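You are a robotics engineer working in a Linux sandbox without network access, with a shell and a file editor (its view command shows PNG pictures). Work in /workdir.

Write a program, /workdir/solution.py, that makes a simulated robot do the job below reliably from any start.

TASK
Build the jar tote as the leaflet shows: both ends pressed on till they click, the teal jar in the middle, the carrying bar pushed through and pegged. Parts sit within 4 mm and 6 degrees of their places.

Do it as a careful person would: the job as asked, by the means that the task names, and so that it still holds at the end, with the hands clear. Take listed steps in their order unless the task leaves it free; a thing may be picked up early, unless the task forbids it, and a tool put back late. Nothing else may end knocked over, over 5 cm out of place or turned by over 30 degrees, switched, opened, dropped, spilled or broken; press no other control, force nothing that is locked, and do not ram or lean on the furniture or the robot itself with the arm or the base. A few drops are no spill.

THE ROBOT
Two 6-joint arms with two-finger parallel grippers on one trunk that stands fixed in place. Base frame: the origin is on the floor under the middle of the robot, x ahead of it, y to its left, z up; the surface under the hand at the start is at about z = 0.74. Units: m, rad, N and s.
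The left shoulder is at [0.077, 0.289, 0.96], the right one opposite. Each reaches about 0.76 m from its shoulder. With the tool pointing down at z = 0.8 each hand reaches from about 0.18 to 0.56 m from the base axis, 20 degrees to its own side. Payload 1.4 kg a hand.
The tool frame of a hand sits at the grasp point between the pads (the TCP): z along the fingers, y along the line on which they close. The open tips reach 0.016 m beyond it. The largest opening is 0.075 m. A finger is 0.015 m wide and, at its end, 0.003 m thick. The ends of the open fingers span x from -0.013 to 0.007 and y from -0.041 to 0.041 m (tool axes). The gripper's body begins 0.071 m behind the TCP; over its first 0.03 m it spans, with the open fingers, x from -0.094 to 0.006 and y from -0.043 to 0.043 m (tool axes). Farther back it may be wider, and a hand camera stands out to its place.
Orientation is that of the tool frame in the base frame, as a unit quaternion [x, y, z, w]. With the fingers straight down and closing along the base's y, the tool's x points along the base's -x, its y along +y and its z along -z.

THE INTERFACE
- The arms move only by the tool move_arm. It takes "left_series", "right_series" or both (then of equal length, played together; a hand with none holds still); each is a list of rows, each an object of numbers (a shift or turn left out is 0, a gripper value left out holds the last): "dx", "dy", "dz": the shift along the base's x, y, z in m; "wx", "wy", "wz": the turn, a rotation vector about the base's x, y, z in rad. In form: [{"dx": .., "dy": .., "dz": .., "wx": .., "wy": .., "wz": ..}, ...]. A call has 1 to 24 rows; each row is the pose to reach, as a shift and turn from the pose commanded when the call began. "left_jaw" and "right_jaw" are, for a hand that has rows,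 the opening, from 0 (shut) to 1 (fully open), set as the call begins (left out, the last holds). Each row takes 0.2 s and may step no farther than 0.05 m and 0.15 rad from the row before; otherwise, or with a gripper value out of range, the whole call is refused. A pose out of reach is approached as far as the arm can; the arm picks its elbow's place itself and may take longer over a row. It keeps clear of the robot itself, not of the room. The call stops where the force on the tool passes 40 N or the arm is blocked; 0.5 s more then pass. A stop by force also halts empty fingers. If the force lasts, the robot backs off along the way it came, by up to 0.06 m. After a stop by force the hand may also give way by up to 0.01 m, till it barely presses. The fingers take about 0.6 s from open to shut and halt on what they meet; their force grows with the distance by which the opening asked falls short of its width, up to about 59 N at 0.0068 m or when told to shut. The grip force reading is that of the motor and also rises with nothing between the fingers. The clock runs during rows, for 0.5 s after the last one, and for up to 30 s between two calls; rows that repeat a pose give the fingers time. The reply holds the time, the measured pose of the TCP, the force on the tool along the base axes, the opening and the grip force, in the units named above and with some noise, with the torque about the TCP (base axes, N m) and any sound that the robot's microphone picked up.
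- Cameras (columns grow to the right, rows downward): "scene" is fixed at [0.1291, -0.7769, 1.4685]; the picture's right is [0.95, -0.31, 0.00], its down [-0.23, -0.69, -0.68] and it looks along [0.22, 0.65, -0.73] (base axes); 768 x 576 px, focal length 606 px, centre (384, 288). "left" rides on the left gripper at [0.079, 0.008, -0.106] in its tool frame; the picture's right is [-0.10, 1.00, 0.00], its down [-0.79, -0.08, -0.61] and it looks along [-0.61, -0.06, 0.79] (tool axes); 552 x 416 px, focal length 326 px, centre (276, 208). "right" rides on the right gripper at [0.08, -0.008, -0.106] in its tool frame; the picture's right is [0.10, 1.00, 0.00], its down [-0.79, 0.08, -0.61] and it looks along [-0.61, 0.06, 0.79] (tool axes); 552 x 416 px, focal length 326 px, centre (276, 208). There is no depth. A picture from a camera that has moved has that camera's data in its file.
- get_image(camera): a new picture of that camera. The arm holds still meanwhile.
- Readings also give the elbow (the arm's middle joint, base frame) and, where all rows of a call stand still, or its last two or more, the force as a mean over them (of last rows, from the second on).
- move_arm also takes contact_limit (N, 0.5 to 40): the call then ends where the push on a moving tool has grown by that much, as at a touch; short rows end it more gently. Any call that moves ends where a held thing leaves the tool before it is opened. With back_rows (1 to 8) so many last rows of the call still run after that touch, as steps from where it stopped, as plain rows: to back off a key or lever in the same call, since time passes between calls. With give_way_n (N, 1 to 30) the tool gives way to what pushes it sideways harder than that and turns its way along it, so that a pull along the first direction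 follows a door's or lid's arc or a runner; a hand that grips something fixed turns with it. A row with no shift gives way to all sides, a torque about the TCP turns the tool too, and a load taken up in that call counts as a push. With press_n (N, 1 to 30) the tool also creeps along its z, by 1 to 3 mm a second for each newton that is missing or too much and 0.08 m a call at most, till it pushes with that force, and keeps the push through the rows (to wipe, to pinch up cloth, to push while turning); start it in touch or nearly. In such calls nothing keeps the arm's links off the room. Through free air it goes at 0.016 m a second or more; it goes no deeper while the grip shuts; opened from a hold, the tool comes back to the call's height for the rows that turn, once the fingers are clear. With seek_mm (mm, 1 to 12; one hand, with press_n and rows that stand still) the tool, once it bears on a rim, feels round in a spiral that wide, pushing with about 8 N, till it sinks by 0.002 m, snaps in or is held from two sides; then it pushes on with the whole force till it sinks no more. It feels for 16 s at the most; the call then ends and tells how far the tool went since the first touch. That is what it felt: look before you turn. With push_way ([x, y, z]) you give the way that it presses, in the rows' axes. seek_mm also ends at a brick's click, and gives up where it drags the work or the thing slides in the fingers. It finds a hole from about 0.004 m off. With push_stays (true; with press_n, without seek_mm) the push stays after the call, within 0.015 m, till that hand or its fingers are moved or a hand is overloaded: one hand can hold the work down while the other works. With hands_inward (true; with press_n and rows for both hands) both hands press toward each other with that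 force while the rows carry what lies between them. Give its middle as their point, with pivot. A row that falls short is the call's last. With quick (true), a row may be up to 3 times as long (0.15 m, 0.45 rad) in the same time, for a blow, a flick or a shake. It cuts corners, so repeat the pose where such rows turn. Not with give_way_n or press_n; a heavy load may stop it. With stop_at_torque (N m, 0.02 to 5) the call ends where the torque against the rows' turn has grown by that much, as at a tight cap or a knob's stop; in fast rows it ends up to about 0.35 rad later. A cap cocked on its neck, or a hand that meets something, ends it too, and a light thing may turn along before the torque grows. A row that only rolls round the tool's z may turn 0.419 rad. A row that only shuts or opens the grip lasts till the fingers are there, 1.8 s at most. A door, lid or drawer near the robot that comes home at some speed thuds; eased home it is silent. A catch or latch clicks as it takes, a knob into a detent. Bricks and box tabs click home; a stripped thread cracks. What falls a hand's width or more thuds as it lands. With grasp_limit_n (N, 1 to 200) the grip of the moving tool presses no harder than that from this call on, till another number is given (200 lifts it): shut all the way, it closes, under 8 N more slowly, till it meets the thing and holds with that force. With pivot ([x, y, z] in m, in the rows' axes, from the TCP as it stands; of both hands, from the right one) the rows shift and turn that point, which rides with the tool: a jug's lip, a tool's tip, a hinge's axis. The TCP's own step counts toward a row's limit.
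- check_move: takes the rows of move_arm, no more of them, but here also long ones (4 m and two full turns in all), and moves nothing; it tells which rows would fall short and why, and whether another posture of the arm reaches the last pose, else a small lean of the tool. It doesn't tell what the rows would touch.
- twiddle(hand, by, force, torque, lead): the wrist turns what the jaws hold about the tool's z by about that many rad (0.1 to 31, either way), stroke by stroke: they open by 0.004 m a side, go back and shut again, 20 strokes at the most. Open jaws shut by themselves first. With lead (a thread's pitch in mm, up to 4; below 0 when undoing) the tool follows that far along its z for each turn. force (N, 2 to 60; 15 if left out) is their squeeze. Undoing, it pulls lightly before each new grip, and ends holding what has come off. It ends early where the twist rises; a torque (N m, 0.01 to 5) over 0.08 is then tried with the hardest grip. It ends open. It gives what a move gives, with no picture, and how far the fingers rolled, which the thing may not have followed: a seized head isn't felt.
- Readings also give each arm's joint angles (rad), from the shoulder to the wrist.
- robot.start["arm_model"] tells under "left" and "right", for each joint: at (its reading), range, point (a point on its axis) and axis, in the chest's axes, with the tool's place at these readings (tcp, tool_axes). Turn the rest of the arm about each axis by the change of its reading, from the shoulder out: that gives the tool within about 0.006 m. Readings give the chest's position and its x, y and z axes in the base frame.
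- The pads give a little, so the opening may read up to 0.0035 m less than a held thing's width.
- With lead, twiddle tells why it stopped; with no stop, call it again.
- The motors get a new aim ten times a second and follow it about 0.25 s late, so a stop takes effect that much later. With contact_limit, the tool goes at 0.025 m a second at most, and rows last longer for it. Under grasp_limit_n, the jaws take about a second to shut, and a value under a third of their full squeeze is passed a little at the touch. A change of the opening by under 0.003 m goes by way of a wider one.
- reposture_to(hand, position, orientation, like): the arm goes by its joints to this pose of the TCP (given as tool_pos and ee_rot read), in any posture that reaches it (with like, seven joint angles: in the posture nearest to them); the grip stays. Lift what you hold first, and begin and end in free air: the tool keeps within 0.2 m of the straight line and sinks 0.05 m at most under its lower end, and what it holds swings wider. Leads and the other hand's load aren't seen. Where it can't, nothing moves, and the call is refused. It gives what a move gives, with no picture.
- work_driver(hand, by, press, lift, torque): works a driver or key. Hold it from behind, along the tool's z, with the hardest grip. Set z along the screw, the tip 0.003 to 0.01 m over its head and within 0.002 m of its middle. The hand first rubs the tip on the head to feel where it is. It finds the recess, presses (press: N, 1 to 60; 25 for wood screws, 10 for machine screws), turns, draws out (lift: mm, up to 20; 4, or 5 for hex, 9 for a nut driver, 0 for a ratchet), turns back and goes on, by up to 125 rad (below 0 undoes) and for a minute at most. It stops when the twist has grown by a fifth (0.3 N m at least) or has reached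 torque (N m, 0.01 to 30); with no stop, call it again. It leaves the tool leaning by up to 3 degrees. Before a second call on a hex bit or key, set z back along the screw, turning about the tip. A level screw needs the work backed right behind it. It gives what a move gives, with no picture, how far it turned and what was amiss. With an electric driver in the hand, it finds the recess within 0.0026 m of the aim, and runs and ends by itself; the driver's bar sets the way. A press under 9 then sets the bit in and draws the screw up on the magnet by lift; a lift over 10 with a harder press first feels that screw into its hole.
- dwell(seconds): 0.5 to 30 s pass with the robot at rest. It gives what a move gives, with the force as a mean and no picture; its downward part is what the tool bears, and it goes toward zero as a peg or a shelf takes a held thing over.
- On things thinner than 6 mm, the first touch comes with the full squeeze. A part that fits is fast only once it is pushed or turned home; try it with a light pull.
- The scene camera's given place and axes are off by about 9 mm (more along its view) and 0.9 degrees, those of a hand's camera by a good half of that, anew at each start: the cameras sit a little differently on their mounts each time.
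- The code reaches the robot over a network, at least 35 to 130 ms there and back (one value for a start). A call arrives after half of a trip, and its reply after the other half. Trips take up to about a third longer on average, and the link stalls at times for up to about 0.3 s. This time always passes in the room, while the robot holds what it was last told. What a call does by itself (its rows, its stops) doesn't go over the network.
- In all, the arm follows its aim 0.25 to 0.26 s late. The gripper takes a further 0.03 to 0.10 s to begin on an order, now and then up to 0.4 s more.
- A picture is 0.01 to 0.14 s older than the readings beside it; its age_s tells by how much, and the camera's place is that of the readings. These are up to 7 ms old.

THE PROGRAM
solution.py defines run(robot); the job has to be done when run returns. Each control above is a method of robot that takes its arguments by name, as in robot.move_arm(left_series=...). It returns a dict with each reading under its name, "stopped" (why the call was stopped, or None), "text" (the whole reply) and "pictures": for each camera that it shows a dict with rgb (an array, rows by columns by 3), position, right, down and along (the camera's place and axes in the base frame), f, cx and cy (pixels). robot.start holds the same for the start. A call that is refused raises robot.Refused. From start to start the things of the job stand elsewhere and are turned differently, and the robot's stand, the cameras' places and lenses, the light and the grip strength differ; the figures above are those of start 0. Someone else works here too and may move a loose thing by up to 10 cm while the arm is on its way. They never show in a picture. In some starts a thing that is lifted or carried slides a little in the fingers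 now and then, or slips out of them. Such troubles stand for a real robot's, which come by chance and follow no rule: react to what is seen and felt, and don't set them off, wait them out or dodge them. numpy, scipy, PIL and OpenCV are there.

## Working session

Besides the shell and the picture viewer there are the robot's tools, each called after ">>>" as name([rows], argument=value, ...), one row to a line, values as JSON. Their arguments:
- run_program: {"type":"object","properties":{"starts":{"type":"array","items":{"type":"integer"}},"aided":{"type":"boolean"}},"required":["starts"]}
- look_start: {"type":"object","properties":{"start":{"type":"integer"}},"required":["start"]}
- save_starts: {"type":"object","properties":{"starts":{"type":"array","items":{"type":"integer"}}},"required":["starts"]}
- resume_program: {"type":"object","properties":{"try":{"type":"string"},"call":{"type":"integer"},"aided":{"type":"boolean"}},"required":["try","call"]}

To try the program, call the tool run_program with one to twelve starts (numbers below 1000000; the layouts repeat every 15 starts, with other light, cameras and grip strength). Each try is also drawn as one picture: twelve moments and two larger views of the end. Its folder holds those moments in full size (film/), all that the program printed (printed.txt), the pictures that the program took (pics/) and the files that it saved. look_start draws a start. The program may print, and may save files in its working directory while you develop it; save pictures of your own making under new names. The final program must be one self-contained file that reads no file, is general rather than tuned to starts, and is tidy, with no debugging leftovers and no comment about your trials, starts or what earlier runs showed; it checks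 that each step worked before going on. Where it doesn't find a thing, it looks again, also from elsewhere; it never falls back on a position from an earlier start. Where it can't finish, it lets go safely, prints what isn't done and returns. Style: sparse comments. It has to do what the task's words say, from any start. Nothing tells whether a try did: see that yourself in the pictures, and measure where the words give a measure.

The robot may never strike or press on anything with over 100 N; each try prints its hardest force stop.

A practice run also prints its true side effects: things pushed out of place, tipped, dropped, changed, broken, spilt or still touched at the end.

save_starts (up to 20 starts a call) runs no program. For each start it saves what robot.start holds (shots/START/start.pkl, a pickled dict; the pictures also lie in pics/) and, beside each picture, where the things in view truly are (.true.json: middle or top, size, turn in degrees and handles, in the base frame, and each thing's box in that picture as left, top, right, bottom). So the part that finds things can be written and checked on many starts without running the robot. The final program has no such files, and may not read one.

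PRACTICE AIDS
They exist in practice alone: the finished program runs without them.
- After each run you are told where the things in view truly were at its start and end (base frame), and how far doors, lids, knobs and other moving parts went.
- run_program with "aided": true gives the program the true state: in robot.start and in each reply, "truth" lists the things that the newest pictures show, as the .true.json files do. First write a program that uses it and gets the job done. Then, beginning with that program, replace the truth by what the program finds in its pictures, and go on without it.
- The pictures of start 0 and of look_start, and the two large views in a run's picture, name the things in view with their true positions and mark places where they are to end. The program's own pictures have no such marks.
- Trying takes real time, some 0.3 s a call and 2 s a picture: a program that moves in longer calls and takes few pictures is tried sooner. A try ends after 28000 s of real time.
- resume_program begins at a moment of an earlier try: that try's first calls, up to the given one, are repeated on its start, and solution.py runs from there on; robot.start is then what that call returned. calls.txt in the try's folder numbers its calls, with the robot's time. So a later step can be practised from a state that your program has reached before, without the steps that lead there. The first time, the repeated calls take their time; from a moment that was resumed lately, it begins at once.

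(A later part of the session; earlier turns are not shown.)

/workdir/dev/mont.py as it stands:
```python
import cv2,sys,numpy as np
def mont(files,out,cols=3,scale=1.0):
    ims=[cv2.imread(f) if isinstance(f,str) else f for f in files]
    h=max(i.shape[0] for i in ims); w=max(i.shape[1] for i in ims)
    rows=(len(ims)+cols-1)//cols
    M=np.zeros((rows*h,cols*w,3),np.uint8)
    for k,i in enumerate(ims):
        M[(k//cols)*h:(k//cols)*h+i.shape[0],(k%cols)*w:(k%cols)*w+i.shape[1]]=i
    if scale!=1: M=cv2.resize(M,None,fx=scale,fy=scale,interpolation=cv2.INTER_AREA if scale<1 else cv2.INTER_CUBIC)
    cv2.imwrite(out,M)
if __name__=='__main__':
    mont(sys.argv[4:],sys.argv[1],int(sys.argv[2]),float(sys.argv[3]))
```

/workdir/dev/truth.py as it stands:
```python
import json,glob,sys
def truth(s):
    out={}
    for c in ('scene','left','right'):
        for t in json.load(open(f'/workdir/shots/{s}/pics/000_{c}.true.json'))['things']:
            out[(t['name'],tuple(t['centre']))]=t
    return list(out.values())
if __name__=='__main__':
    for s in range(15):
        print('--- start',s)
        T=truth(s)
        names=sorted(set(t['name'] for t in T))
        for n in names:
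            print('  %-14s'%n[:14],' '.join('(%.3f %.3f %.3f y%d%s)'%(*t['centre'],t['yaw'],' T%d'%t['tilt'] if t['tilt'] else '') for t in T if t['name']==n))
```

```bash
cd /workdir; sed -i "s/t\['yaw'\],' T%d'%t\['tilt'\] if t\['tilt'\] else ''/t.get('yaw',999),' T%d'%t['tilt'] if t.get('tilt') else ''/" dev/truth.py; python3 dev/truth.py; cat shots/1/pics/000_scene.true.json | head -c 3500
```

```text
--- start 0
  carrying bar   (0.402 -0.235 0.748 y-5)
  leaflet        (0.713 0.013 0.873 y-87)
  painted jar    (0.447 -0.324 0.770 y-41) (0.257 -0.313 0.770 y3) (0.330 -0.315 0.770 y-101)
  peg block      (0.295 -0.405 0.754 y-90)
  side slat      (0.481 -0.038 0.754 y-93) (0.293 0.004 0.754 y-90) (0.237 0.205 0.754 y-94) (0.396 0.268 0.754 y96)
  slotted stand  (0.513 0.224 0.758 y-99)
  tote end       (0.519 0.258 0.833 y-99) (0.508 0.189 0.833 y-99)
  tote floor     (0.384 -0.024 0.751 y-91)
  turned peg     (0.240 -0.507 0.766 y113) (0.310 -0.492 0.766 y152)
--- start 1
  carrying bar   (0.463 -0.240 0.748 y1)
  painted jar    (0.592 -0.336 0.770 y25) (0.329 -0.330 0.770 y2) (0.484 -0.337 0.770 y36)
  peg block      (0.345 -0.405 0.754 y-90)
  side slat      (0.576 -0.059 0.754 y-89) (0.620 -0.039 0.754 y-92) (0.294 0.154 0.754 y87) (0.353 0.271 0.754 y94)
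  slotted stand  (0.538 0.227 0.758 y-53)
  small pink t-s (0.422 -0.606 0.766 y999)
  tote end       (0.517 0.255 0.833 y-53) (0.559 0.199 0.833 y-53)
  tote floor     (0.439 -0.076 0.751 y-82)
  turned peg     (0.328 -0.275 0.766 y73) (0.282 -0.466 0.766 y-100)
--- start 2
  carrying bar   (0.464 -0.240 0.748 y0)
  painted jar    (0.506 -0.341 0.770 y32) (0.321 -0.298 0.770 y6) (0.421 -0.304 0.770 y-2)
  peg block      (0.345 -0.405 0.754 y-90)
  side slat      (0.526 -0.049 0.754 y-81) (0.597 -0.046 0.754 y-86) (0.279 0.177 0.754 y-92) (0.421 0.220 0.754 y-83)
  slotted stand  (0.541 0.213 0.758 y-72)
  small pink t-s (0.422 -0.606 0.766 y999)
  tote end       (0.530 0.246 0.833 y-72) (0.552 0.179 0.833 y-72)
  tote floor     (0.411 -0.065 0.751 y-98)
  turned peg     (0.264 -0.322 0.766 y137) (0.299 -0.486 0.766 y41)
--- start 3
  carrying bar   (0.418 -0.243 0.748 y1)
  leaflet        (0.741 -0.157 0.873 y-87)
  painted jar    (0.561 -0.305 0.770 y49) (0.331 -0.308 0.770 y-32) (0.445 -0.321 0.770 y31)
  peg block      (0.322 -0.397 0.754 y-81)
  side slat      (0.555 -0.078 0.754 y-86) (0.599 -0.042 0.754 y-87) (0.326 0.135 0.754 y102) (0.532 0.343 0.754 y-14)
  slotted stand  (0.545 0.193 0.758 y-107)
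  tote end       (0.555 0.226 0.833 y-107) (0.534 0.160 0.833 y-107)
  tote floor     (0.454 -0.069 0.751 y-87)
  turned peg     (0.329 -0.458 0.766 y49) (0.348 -0.393 0.772 y9)
--- start 4
  carrying bar   (0.450 -0.146 0.748 y-1)
  painted jar    (0.510 -0.255 0.770 y-29) (0.327 -0.214 0.770 y-10) (0.406 -0.233 0.770 y-2)
  peg block      (0.345 -0.305 0.754 y-90)
  side slat      (0.551 0.039 0.754 y-83) (0.596 0.052 0.754 y-90) (0.301 0.316 0.754 y-82) (0.417 0.303 0.754 y-93)
  slotted stand  (0.520 0.354 0.758 y-92)
  tote end       (0.521 0.389 0.833 y-92) (0.519 0.319 0.833 y-92)
  tote floor     (0.384 0.016 0.751 y-128)
  turned peg     (0.266 -0.309 0.766 y137) (0.273 -0.195 0.766 y57)
--- start 5
  carrying bar   (0.477 -0.174 0.748 y-2)
  leaflet        (0.743 0.004 0.873 y-92)
  painted jar    (0.517 -0.261 0.770 y152) (0.317 -0.278 0.770 y114) (0.430 -0.247 0.770 y-84)
  peg block      (0.345 -0.355 0.754 y-90)
  side slat      (0.547 -0.019 0.754 y-91) (0.593 0.040 0.754 y-86) (0.320 0.291 0.754 y-90) (0.354 0.331 0.754 y92)
  slotted stand  (0.496 0.284 0.758 y-102)
  tote end       (0.503 0.318 0.833 y-102) (0.488 0.250 0.833 y-102)
  tote floor     (0.443 0.000 0.751 y85)
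  turned peg     (0.260 -0.102 0.766 y-31) (0.326 -0.102 0.766 y-88)
--- start 6
  carrying bar   (0.436 -0.241 0.748 y1)
  painted jar    (0.524 -0.344 0.770 y28) (0.297 -0.328 0.770 y0) (0.388 -0.311 0.770 y3)
  peg block      (0.321 -0.410 0.754 y-103)
  side slat      (0.515 -0.064 0.754 y-88) (0.585 -0.037 0.754 y-94) (0.292 0.061 0.754 y-82) (0.431 0.275 0.754 y103)
  slotted stand  (0.572 0.225 0.758 y-102)
  tote end       (0.579 0.259 0.833 y-102) (0.564 0.190 0.833 y-102)
  tote floor     (0.411 -0.039 0.751 y-88)
  turned peg     (0.303 -0.434 0.772 y-88 T4) (0.276 -0.116 0.766 y-175)
--- start 7
  carrying bar   (0.398 -0.147 0.748 y0)
  painted jar    (0.535 -0.219 0.770 y97) (0.280 -0.214 0.770 y-10) (0.444 -0.239 0.770 y-130)
  peg block      (0.295 -0.305 0.754 y-90)
  side slat      (0.591 -0.016 0.754 y-82) (0.527 0.064 0.754 y-83) (0.246 0.156 0.754 y-94) (0.305 0.392 0.754 y98)
  slotted stand  (0.434 0.299 0.758 y-79)
  tote end       (0.427 0.333 0.833 y-79) (0.441 0.264 0.833 y-79)
  tote floor     (0.368 0.015 0.751 y-88)
  turned peg     (0.390 -0.306 0.766 y72) (0.213 -0.256 0.766 y147)
--- start 8
  carrying bar   (0.450 -0.245 0.748 y0)
  painted jar    (0.508 -0.329 0.770 y102) (0.285 -0.311 0.770 y-35) (0.370 -0.313 0.770 y-27)
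  peg block      (0.345 -0.405 0.754 y-90)
  side slat      (0.542 -0.076 0.754 y90) (0.605 -0.067 0.754 y-87) (0.276 0.215 0.754 y-89) (0.500 0.330 0.754 y-177)
  slotted stand  (0.521 0.168 0.758 y-106)
  tote end       (0.531 0.201 0.833 y-106) (0.512 0.134 0.833 y-106)
  tote floor     (0.434 -0.069 0.751 y-87)
  turned peg     (0.262 -0.386 0.766 y23) (0.313 -0.175 0.766 y57)
--- start 9
  carrying bar   (0.454 -0.244 0.748 y-1)
  painted jar    (0.562 -0.339 0.770 y12) (0.333 -0.335 0.770 y10) (0.453 -0.310 0.770 y18)
  peg block      (0.345 -0.405 0.754 y-90)
  side slat      (0.514 0.097 0.754 y3) (0.595 -0.083 0.754 y-80) (0.404 0.278 0.754 y83) (0.324 0.222 0.754 y-94)
  slotted stand  (0.547 0.242 0.758 y-69)
  small pink t-s (0.422 -0.606 0.766 y999)
  tote end       (0.535 0.275 0.833 y-69) (0.560 0.209 0.833 y-69)
  tote floor     (0.425 -0.077 0.751 y-125)
  turned peg     (0.326 -0.490 0.766 y66) (0.485 -0.491 0.766 y-12)
--- start 10
  carrying bar   (0.505 -0.246 0.748 y1)
  painted jar    (0.570 -0.322 0.770 y25) (0.340 -0.313 0.770 y63) (0.452 -0.367 0.770 y-31)
  peg block      (0.345 -0.405 0.754 y-90)
  side slat      (0.552 -0.050 0.754 y93) (0.616 -0.087 0.754 y-95) (0.287 0.134 0.754 y-93) (0.354 0.225 0.754 y-87)
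  slotted stand  (0.540 0.207 0.758 y-62)
  tote end       (0.524 0.238 0.833 y-62) (0.557 0.176 0.833 y-62)
  tote floor     (0.422 -0.079 0.751 y-91)
  turned peg     (0.296 -0.146 0.766 y76) (0.299 -0.476 0.766 y-126)
--- start 11
  carrying bar   (0.400 -0.195 0.748 y0)
  leaflet        (0.713 -0.032 0.873 y-91)
  painted jar    (0.440 -0.263 0.770 y-113) (0.249 -0.286 0.770 y173) (0.347 -0.263 0.770 y-135)
  peg block      (0.295 -0.355 0.754 y-90)
  side slat      (0.414 -0.141 0.754 y0) (0.562 0.055 0.754 y-79) (0.382 0.306 0.754 y111) (0.253 0.121 0.754 y-85)
  slotted stand  (0.521 0.273 0.758 y-84)
  tote end       (0.518 0.308 0.833 y-84) (0.525 0.238 0.833 y-84)
  tote floor     (0.401 0.033 0.751 y-97)
  turned peg     (0.248 -0.145 0.766 y28) (0.233 -0.411 0.766 y166)
--- start 12
  carrying bar   (0.376 -0.147 0.748 y-2)
  leaflet        (0.711 -0.024 0.873 y-89)
  painted jar    (0.490 -0.283 0.770 y-35) (0.283 -0.261 0.770 y-168) (0.374 -0.267 0.770 y-22)
  peg block      (0.295 -0.355 0.754 y-90)
  side slat      (0.476 0.023 0.754 y-79) (0.586 0.013 0.754 y-89) (0.270 0.322 0.754 y87) (0.456 0.370 0.754 y-180)
  slotted stand  (0.413 0.254 0.758 y-88)
  tote end       (0.411 0.289 0.833 y-88) (0.414 0.219 0.833 y-88)
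  tote floor     (0.319 0.024 0.751 y-113)
  turned peg     (0.283 -0.411 0.766 y26) (0.278 -0.313 0.766 y-93)
--- start 13
  carrying bar   (0.461 -0.239 0.748 y-4)
  painted jar    (0.524 -0.309 0.770 y27) (0.320 -0.307 0.770 y12) (0.417 -0.315 0.770 y2)
  peg block      (0.345 -0.405 0.754 y-90)
  side slat      (0.512 -0.026 0.754 y93) (0.594 0.042 0.754 y-80) (0.311 0.169 0.754 y93) (0.367 0.233 0.754 y-85)
  slotted stand  (0.477 0.217 0.758 y-96)
  tote end       (0.480 0.252 0.833 y-96) (0.473 0.182 0.833 y-96)
  tote floor     (0.414 -0.052 0.751 y-96)
  turned peg     (0.318 -0.104 0.766 y61) (0.269 -0.244 0.766 y-54)
--- start 14
  carrying bar   (0.450 -0.245 0.748 y0)
  leaflet        (0.714 -0.100 0.873 y-89)
  painted jar    (0.544 -0.342 0.770 y20) (0.296 -0.294 0.770 y-91) (0.462 -0.360 0.770 y-34)
  peg block      (0.345 -0.405 0.754 y-90)
  side slat      (0.304 -0.050 0.754 y91) (0.522 -0.068 0.754 y-82) (0.302 0.252 0.754 y-94) (0.443 0.250 0.754 y100)
  slotted stand  (0.570 0.230 0.758 y-86)
  tote end       (0.567 0.265 0.833 y-86) (0.572 0.195 0.833 y-86)
  tote floor     (0.422 -0.080 0.751 y-90)
  turned peg     (0.350 -0.337 0.766 y25) (0.399 -0.284 0.766 y71)
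{"time_s": 0.0, "things": [{"name": "tote floor", "centre": [0.439, -0.076, 0.751], "size": [0.26, 0.11, 0.023], "yaw": -82.0, "tilt": 0, "foot_top_z": [0.74, 0.763], "box": [326, 205, 493, 362]}, {"name": "turned peg", "centre": [0.328, -0.275, 0.766], "size": [0.014, 0.014, 0.053], "yaw": 73.0, "tilt": 0, "foot_top_z": [0.74, 0.793], "box": [555, 268, 569, 285]}, {"name": "turned peg", "centre": [0.282, -0.466, 0.766], "size": [0.014, 0.014, 0.053], "yaw": -100.0, "tilt": 0, "foot_top_z": [0.74, 0.793], "box": [680, 230, 699, 248]}, {"name": "side slat", "centre": [0.576, -0.059, 0.754], "size": [0.254, 0.012, 0.028], "yaw": -89.0, "tilt": 0, "foot_top_z": [0.74, 0.768], "box": [306, 167, 418, 239]}, {"name": "side slat", "centre": [0.62, -0.039, 0.754], "size": [0.254, 0.012, 0.028], "yaw": -92.0, "tilt": 0, "foot_top_z": [0.74, 0.768], "box": [238, 153, 393, 238]}, {"name": "side slat", "centre": [0.294, 0.154, 0.754], "size": [0.254, 0.012, 0.028], "yaw": 87.0, "tilt": 0, "foot_top_z": [0.74, 0.768], "box": [271, 408, 392, 480]}, {"name": "side slat", "centre": [0.353, 0.271, 0.754], "size": [0.254, 0.012, 0.028], "yaw": 94.0, "tilt": 0, "foot_top_z": [0.74, 0.768], "box": [124, 406, 293, 517]}, {"name": "painted jar", "centre": [0.592, -0.336, 0.77], "size": [0.05, 0.05, 0.06], "yaw": 25.0, "tilt": 0, "foot_top_z": [0.74, 0.8], "box": [478, 91, 514, 137]}, {"name": "painted jar", "centre": [0.329, -0.33, 0.77], "size": [0.05, 0.05, 0.06], "yaw": 2.0, "tilt": 0, "foot_top_z": [0.74, 0.8], "box": [570, 237, 613, 280]}, {"name": "painted jar", "centre": [0.484, -0.337, 0.77], "size": [0.05, 0.05, 0.06], "yaw": 36.0, "tilt": 0, "foot_top_z": [0.74, 0.8], "box": [517, 148, 555, 193]}, {"name": "carrying bar", "centre": [0.463, -0.24, 0.748], "size": [0.294, 0.016, 0.016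], "yaw": 1.0, "tilt": 0, "foot_top_z": [0.74, 0.756], "box": [430, 137, 548, 303]}, {"name": "tote end", "centre": [0.517, 0.255, 0.833], "size": [0.016, 0.11, 0.171], "yaw": -53.0, "tilt": 0, "foot_top_z": [0.748, 0.919], "box": [114, 312, 202, 371]}, {"name": "tote end", "centre": [0.559, 0.199, 0.833], "size": [0.016, 0.11, 0.171], "yaw": -53.0, "tilt": 0, "foot_top_z": [0.748, 0.919], "box": [141, 262, 206, 315]}, {"name": "peg block", "centre": [0.345, -0.405, 0.754], "size": [0.045, 0.1, 0.028], "yaw": -90.0, "tilt": 0, "foot_top_z": [0.74, 0.768], "box": [591, 190, 661, 266]}, {"name": "small pink t-shirt", "centre": [0.422, -0.606, 0.766], "corners": [[0.456, -0.496, 0.748], [0.311, -0.571, 0.745], [0.36, -0.685, 0.771], [0.521, -0.697, 0.747]], "top_z": 0.813, "box": [632, 50, 768, 196]}, {"name": "slotted stand", "centre": [0.538, 0.227, 0.758], "size": [0.13, 0.13, 0.036], "yaw": -53.0, "tilt": 0, "foot_top_z": [0.74, 0.776], "box": [117, 283, 208, 390]}]}
```

```bash
cd /workdir; cat > dev/base0.py <<'E'
import numpy as np, cv2, pickle
from scipy.spatial.transform import Rotation as Rot
DOWN=np.array([[-1,0,0],[0,1,0],[0,0,-1.]])
def rz(a): return Rot.from_rotvec([0,0,a]).as_matrix()
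def ry(a): return Rot.from_rotvec([0,a,0]).as_matrix()
def rx(a): return Rot.from_rotvec([a,0,0]).as_matrix()
class Bot:
    def __init__(s,robot):
        s.r=robot; s.last=robot.start; s.n=0; s.log=[]
    def pose(s,h):
        return np.array(s.last[h+'_tool_pos']),Rot.from_quat(s.last[h+'_ee_rot']).as_matrix()
    def go(s,h,p,R,jaw=None,step=0.04,**kw):
        p0,R0=s.pose(h)
        d=np.array(p)-p0; w=Rot.from_matrix(R@R0.T).as_rotvec()
        n=int(max(1,np.ceil(max(np.linalg.norm(d)/step,np.linalg.norm(w)/0.14))))
        assert n<=24
        rows=[dict(zip(('dx','dy','dz','wx','wy','wz'),map(float,np.r_[d,w]*(k+1)/n))) for k in range(n)]
        a={h+'_series':rows}
        if jaw is not None: a[h+'_jaw']=jaw
        s.last=s.r.move_arm(**a,**kw)
        return s.last
    def pic(s,c):
        r=s.r.get_image(camera=c)
        s.log.append({k:v for k,v in r.items()})
        return r
E
cat dev/base0.py > solution.py; cat >> solution.py <<'E'
import time,os
def run(robot):
    b=Bot(robot)
    print(os.getcwd(), os.listdir('.'), dir(robot))
    t=time.time()
    r=b.go('left',[0.3,0.35,1.0],DOWN)
    print(time.time()-t, r['text'], list(r.keys()), type(r['pictures']), list(r['pictures'].keys()))
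    R=ry(-0.6)@DOWN
    for p in ([0.55,-0.1,0.97],[0.58,-0.12,1.05],[0.60,-0.05,1.06],[0.55,-0.02,0.97]):
        r=b.go('right',p,R)
        print(r['text'])
        t=time.time()
        r=b.pic('right')
        print(time.time()-t, r['text'], list(r.keys()))
    b.go('right',[0.35,-0.3,1.0],DOWN)
    for p in ([0.55,0.1,0.97],[0.60,0.12,1.06]):
        r=b.go('left',p,R)
        b.pic('left')
E
```

```text
(no output)
```

>>> run_program(starts=[0], aided=true)

```text
start 0: the program ran to its end; ended at 13 s after 14 calls; force stops 0; side effects: none; picture: runs/003_start0/film.png
truly, at the start (base frame, m): tote floor middle [0.384, -0.024, 0.751], turned -91.0 degrees; turned peg middle [0.24, -0.507, 0.766], turned 113.0 degrees; turned peg middle [0.31, -0.492, 0.766], turned 152.0 degrees; side slat middle [0.481, -0.038, 0.754], turned -93.0 degrees; side slat middle [0.293, 0.004, 0.754], turned -90.0 degrees; side slat middle [0.237, 0.205, 0.754], turned -94.0 degrees; side slat middle [0.396, 0.268, 0.754], turned 96.0 degrees; painted jar middle [0.447, -0.324, 0.77], turned -41.0 degrees; painted jar middle [0.257, -0.313, 0.77], turned 3.0 degrees; painted jar middle [0.33, -0.315, 0.77], turned -101.0 degrees; carrying bar middle [0.402, -0.235, 0.748], turned -5.0 degrees; tote end middle [0.519, 0.258, 0.833], turned -99.0 degrees; tote end middle [0.508, 0.189, 0.833], turned -99.0 degrees; slotted stand middle [0.513, 0.224, 0.758], turned -99.0 degrees; peg block middle [0.295, -0.405, 0.754], turned -90.0 degrees; leaflet middle [0.713, 0.013, 0.873], turned -87.0 degrees
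truly, at the end (base frame, m): tote floor middle [0.384, -0.024, 0.751], turned -91.0 degrees; turned peg middle [0.24, -0.507, 0.766], turned 113.0 degrees; turned peg middle [0.31, -0.492, 0.766], turned 152.0 degrees; side slat middle [0.481, -0.038, 0.754], turned -93.0 degrees; side slat middle [0.293, 0.004, 0.754], turned -90.0 degrees; side slat middle [0.237, 0.205, 0.754], turned -94.0 degrees; side slat middle [0.396, 0.268, 0.754], turned 96.0 degrees; painted jar middle [0.447, -0.324, 0.77], turned -41.0 degrees; painted jar middle [0.257, -0.313, 0.77], turned 3.0 degrees; painted jar middle [0.33, -0.315, 0.77], turned -101.0 degrees; carrying bar middle [0.402, -0.235, 0.748], turned -5.0 degrees; tote end middle [0.519, 0.258, 0.833], turned -99.0 degrees; tote end middle [0.508, 0.189, 0.833], turned -99.0 degrees; leaflet middle [0.713, 0.013, 0.873], turned -87.0 degrees; peg block middle [0.295, -0.405, 0.754], turned -90.0 degrees; slotted stand middle [0.513, 0.224, 0.758], turned -99.0 degrees
 0.949, 0.005, 0.316]
right_force: [0.2, 0.4, 0.8]
right_wrist_torque: [-0.01, -0.03, 0.01]
right_grip_width: 0.0747
right_grasp_force: 0.2
right_joint angles: [0.396, 0.941, 0.0, 0.295, 1.299, 1.798, 0.335]
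right_elbow: [0.2767, -0.2087, 1.1142]
right hand out of reach, approached as far as the arm can: row 3 (row 3: the arm can't take that pose from this posture; short by 0.032 m and 0.0 rad)
right joints allow a turn about the tool's z of: [1.745, 0.0]
chest position: [-0.0, 0.0001, 0.96]
chest axes: [[1.0, 0.0, 0.0], [0.0, 1.0, 0.0], [0.0, 0.0, 1.0]]
0.45633649826049805 taken ['stopped', 'text', 'taken', 'truth', 'pictures']
time: 5.8
left_tool_pos: [0.2986, 0.35, 0.9923]
left_ee_rot: [0.0, 1.0, 0.001, -0.006]
left_force: [-0.4, -0.7, -1.2]
left_wrist_torque: [-0.01, 0.01, 0.02]
left_grip_width: 0.0749
left_grasp_force: 0.1
left_joint angles: [-0.173, 0.066, 0.0, 1.71, 1.375, 1.574, -0.173]
left_elbow: [0.0967, 0.3068, 1.2214]
right_tool_pos: [0.5722, -0.111, 1.0259]
right_ee_rot: [0.004, 0.952, 0.001, 0.307]
right_force: [0.2, 0.0, 0.7]
right_wrist_torque: [0.02, 0.02, -0.03]
right_grip_width: 0.0747
right_grasp_force: 0.1
right_joint angles: [0.396, 0.942, 0.0, 0.312, 1.3, 1.799, 0.337]
right_elbow: [0.2767, -0.2087, 1.1142]
right hand out of reach, approached as far as the arm can: row 1 (row 1: the arm can't take that pose from this posture; short by 0.035 m and 0.017 rad)
right joints allow a turn about the tool's z of: [1.745, 0.0]
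chest position: [-0.0, 0.0001, 0.96]
chest axes: [[1.0, 0.0, 0.0], [0.0, 1.0, 0.0], [0.0, 0.0, 1.0]]
0.3907310962677002 taken ['stopped', 'text', 'taken', 'truth', 'pictures']
time: 7.1
left_tool_pos: [0.2986, 0.3501, 0.9924]
left_ee_rot: [0.0, 1.0, 0.001, -0.006]
left_force: [0.7, 0.3, -2.1]
left_wrist_torque: [0.06, -0.05, -0.02]
left_grip_width: 0.0749
left_grasp_force: 0.0
left_joint angles: [-0.173, 0.066, 0.0, 1.71, 1.375, 1.574, -0.173]
left_elbow: [0.0967, 0.3068, 1.2214]
right_tool_pos: [0.5488, -0.0218, 0.9703]
right_ee_rot: [-0.005, 0.956, 0.005, 0.293]
right_force: [-5.4, -3.3, -2.0]
right_wrist_torque: [0.04, -0.05, 0.03]
right_grip_width: 0.0747
right_grasp_force: 0.1
right_joint angles: [0.569, 0.995, 0.0, 0.44, 1.183, 1.866, 0.48]
right_elbow: [0.2635, -0.1707, 1.105]
right joints allow a turn about the tool's z of: [1.571, 0.0]
chest position: [-0.0, 0.0001, 0.96]
chest axes: [[1.0, 0.0, 0.0], [0.0, 1.0, 0.0], [0.0, 0.0, 1.0]]
0.35756540298461914 taken ['stopped', 'text', 'taken', 'truth', 'pictures']
```

```bash
cd /workdir; ls -R runs/003_start0 | head -80; head -40 runs/003_start0/printed.txt; cat runs/003_start0/calls.txt | cut -c1-200
```

```text
runs/003_start0:
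calls.txt
film
film.png
pics
printed.txt
solution.py

runs/003_start0/film:
00_0s.png
01_0s.png
02_5s.png
03_5s.png
04_5s.png
05_5s.png
06_12s.png
07_12s.png
08_12s.png
09_12s.png
10_13s.png
11_13s.png

runs/003_start0/pics:
000_left.json
000_left.png
000_right.json
000_right.png
000_scene.json
000_scene.png
003_right.json
003_right.png
005_right.json
005_right.png
008_right.json
008_right.png
010_right.json
010_right.png
014_left.json
014_left.png
016_left.json
016_left.png
/workdir/runs/003_start0 ['.link', 'solution.py', 'printed.txt', 'pics'] ['Refused', '__class__', '__delattr__', '__dict__', '__dir__', '__doc__', '__eq__', '__firstlineno__', '__format__', '__ge__', '__getattr__', '__getattribute__', '__getstate__', '__gt__', '__hash__', '__init__', '__init_subclass__', '__le__', '__lt__', '__module__', '__ne__', '__new__', '__reduce__', '__reduce_ex__', '__repr__', '__setattr__', '__sizeof__', '__static_attributes__', '__str__', '__subclasshook__', '__weakref__', '_answer', '_n', 'start']
1.4476854801177979 time: 2.0
left_tool_pos: [0.2986, 0.3498, 0.9915]
left_ee_rot: [0.001, 1.0, 0.001, -0.006]
left_force: [-0.6, -1.4, -2.5]
left_wrist_torque: [0.03, -0.04, 0.04]
left_grip_width: 0.0749
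left_grasp_force: 0.1
left_joint angles: [-0.171, 0.066, 0.0, 1.712, 1.374, 1.576, -0.173]
left_elbow: [0.0967, 0.3068, 1.2214]
right_tool_pos: [0.3173, -0.1024, 0.9584]
right_ee_rot: [-0.002, 1.0, 0.004, 0.001]
right_force: [-0.3, 1.1, -0.2]
right_wrist_torque: [0.01, -0.01, 0.01]
right_grip_width: 0.0747
right_grasp_force: 0.1
right_joint angles: [0.578, 0.335, 0.0, 1.517, 1.283, 1.566, 0.576]
right_elbow: [0.1483, -0.2437, 1.211]
left joints allow a turn about the tool's z of: [1.92, -2.269]
chest position: [-0.0, 0.0001, 0.96]
chest axes: [[1.0, 0.0, 0.0], [0.0, 1.0, 0.0], [0.0, 0.0, 1.0]] ['stopped', 'text', 'time', 'left_tool_pos', 'left_ee_rot', 'left_force', 'left_wrist_torque', 'left_grip_width', 'left_grasp_force', 'left_joint angles', 'left_elbow', 'right_tool_pos', 'right_ee_rot', 'right_force', 'right_wrist_torque', 'right_grip_width', 'right_grasp_force', 'right_joint angles', 'right_elbow', "left joints allow a turn about the tool's z of", 'chest position', 'chest axes', 'truth', 'pictures'] <class 'dict'> []
time: 3.7
left_tool_pos: [0.2984, 0.3499, 0.9922]
left_ee_rot: [0.0, 1.0, 0.001, -0.006]
left_force: [-2.8, -1.0, -2.5]
left_wrist_torque: [0.01, -0.03, -0.05]
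left_grip_width: 0.0749
left_grasp_force: 0.2
left_joint angles: [-0.173, 0.068, 0.0, 1.71, 1.377, 1.576, -0.173]
left_elbow: [0.0967, 0.3068, 1.2214]
right_tool_pos: [0.5452, -0.0988, 0.972]
right_ee_rot: [-0.001, 0.957, 0.003, 0.289]
right_force: [-6.7, -2.8, -2.5]
right_wrist_torque: [0.03, 0.01, -0.05]
right_grip_width: 0.0747
right_grasp_force: 0.0
right_joint angles: [0.436, 0.677, 0.0, 1.004, 0.915, 1.803, 0.37]
right_elbow: [0.2268, -0.2195, 1.1668]
right joints allow a turn about the tool's z of: [1.745, -2.443]
chest position: [-0.0, 0.0001, 0.96]
1 2.0 s move_arm
2 3.7 s move_arm
3 3.8 s get_image
4 5.0 s move_arm
5 5.0 s get_image
6 5.8 s move_arm
7 5.9 s get_image
8 7.1 s move_arm
9 7.2 s get_image
10 9.6 s move_arm
11 12.0 s move_arm
12 12.1 s get_image
13 13.1 s move_arm
14 13.1 s get_image
```

```bash
cd /workdir; python3 - <<'E'
import cv2,sys
sys.path.insert(0,'dev')
from mont import mont
fs=['003_right','005_right','008_right','010_right','014_left','016_left']
mont([cv2.imread(f'runs/003_start0/pics/{f}.png')[::-1,::-1] for f in fs],'dev/m1.png',3,1.2)
E
```

```text
(no output)
```

View /workdir/dev/m1.png

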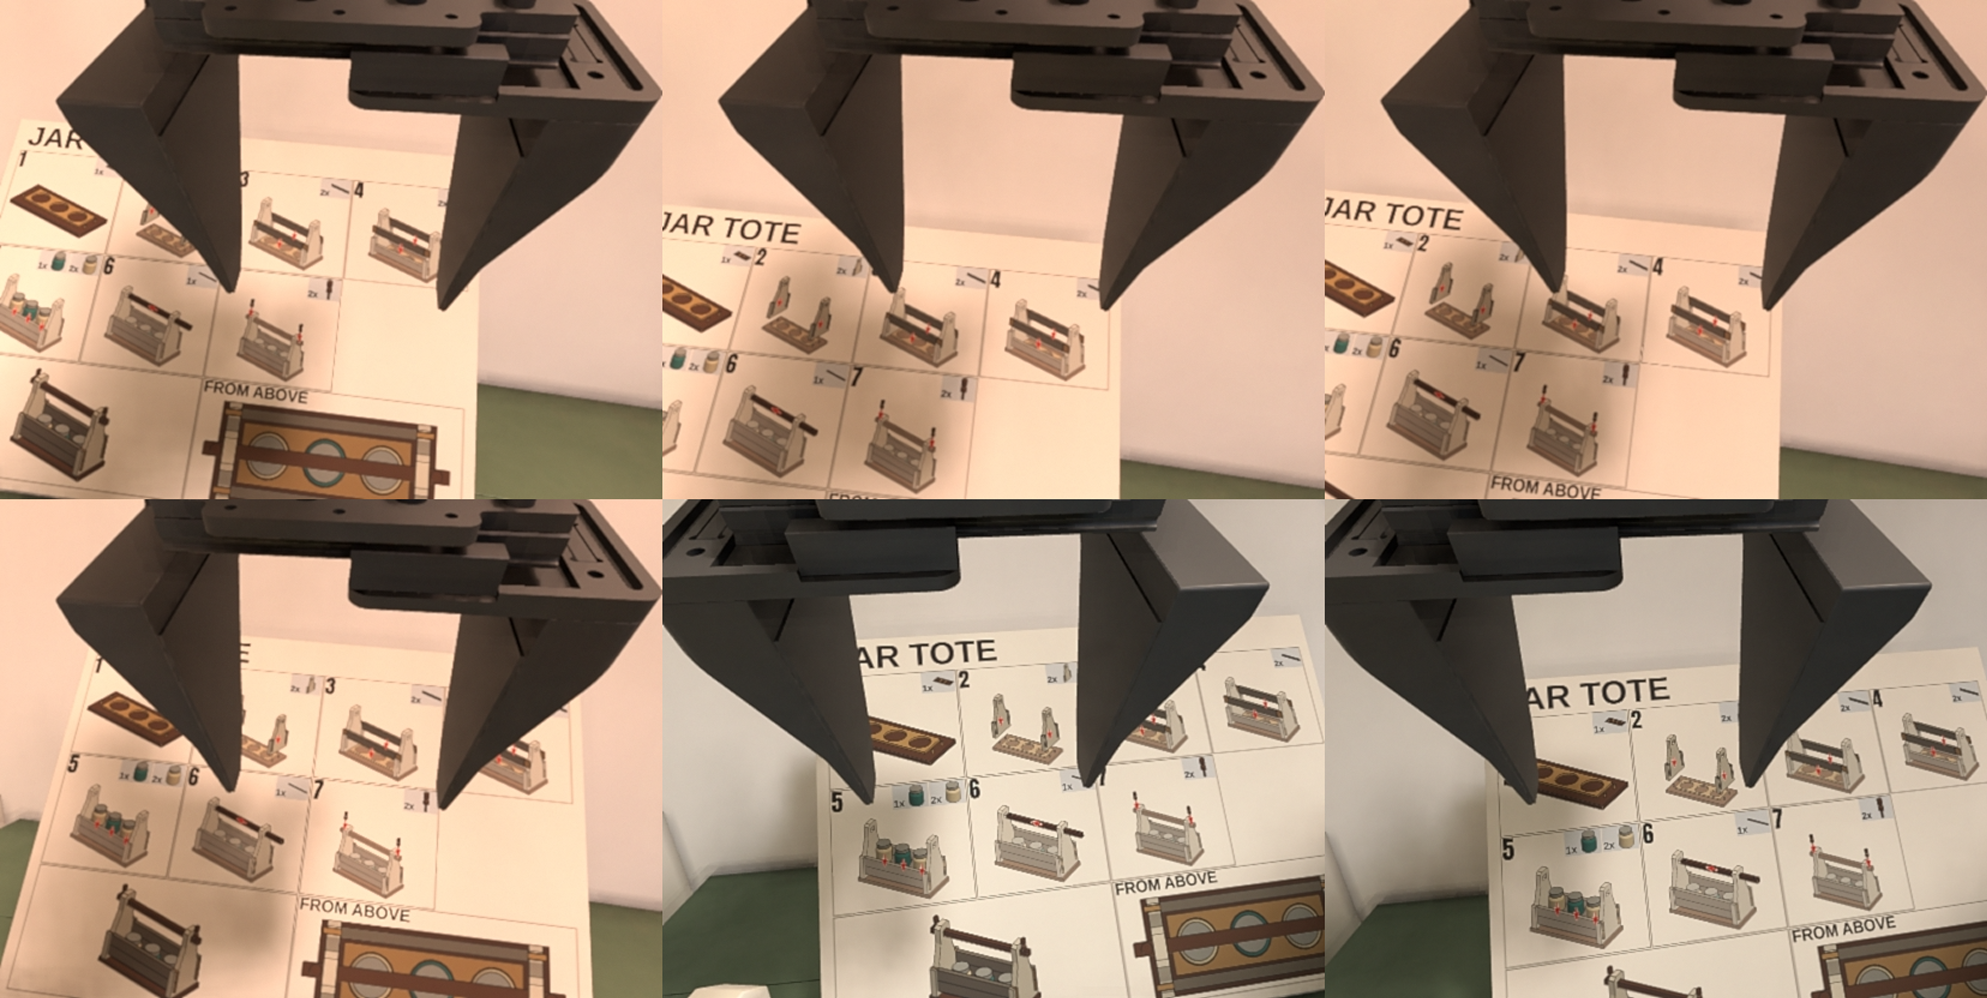

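View /workdir/runs/003_start0/film.png

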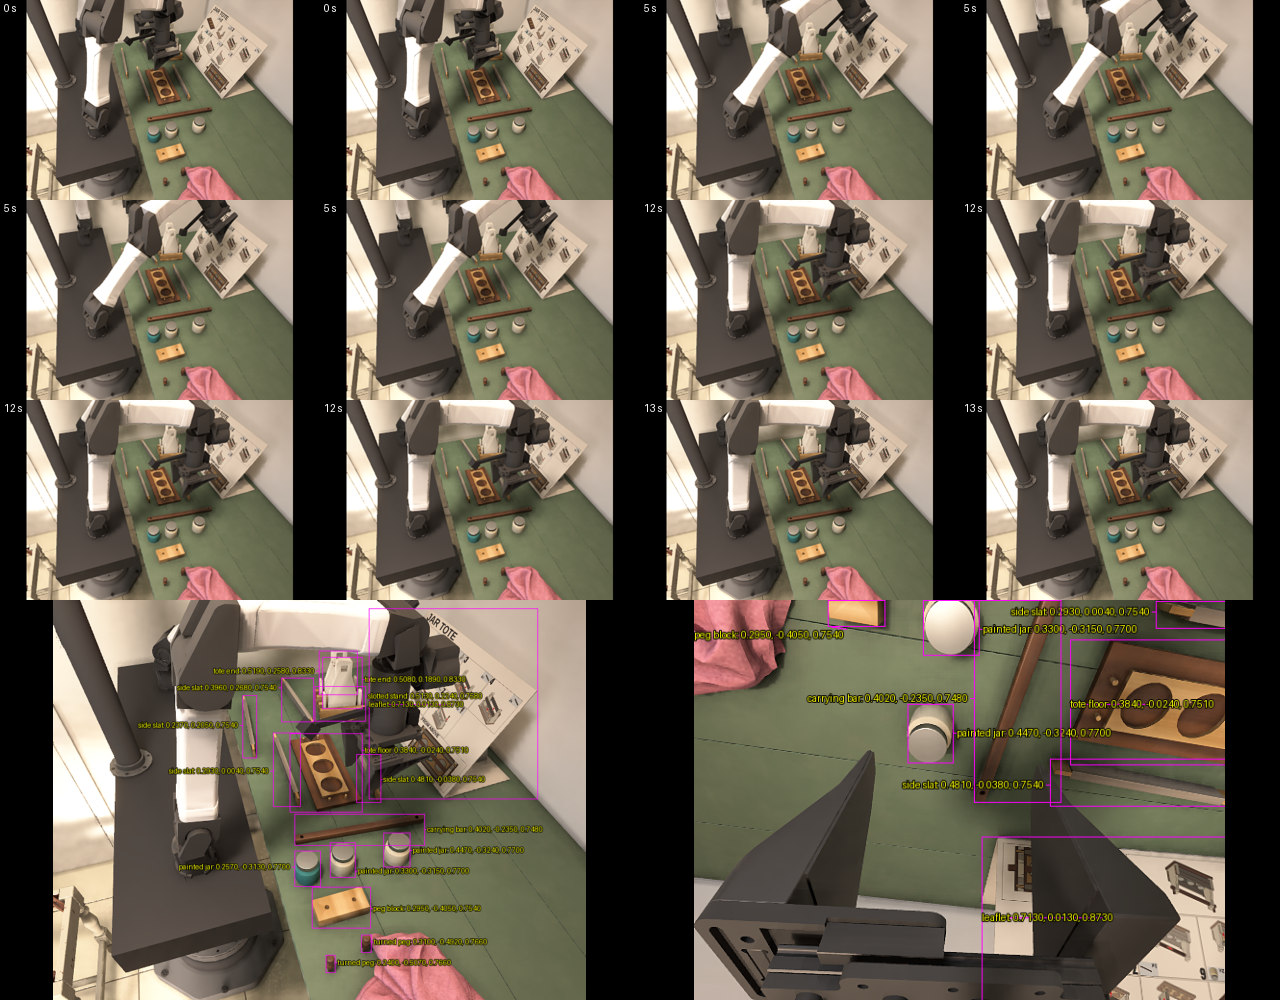

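```bash
cd /workdir; python3 - <<'E'
import cv2,sys
sys.path.insert(0,'dev')
from mont import mont
def c(f,x,y,w=130,h=110,s=4.5):
    im=cv2.imread(f'runs/003_start0/pics/{f}.png')[::-1,::-1]
    return cv2.resize(im[y:y+h,x:x+w],None,fx=s,fy=s,interpolation=cv2.INTER_LANCZOS4)
mont([c('016_left',245,165),c('010_right',260,140),c('008_right',260,210),c('014_left',130,230),c('014_left',255,225),c('014_left',360,205),c('010_right',60,305),c('003_right',165,305),c('003_right',262,305)],'dev/m1.png',3,1)
E
```

```text
(no output)
```

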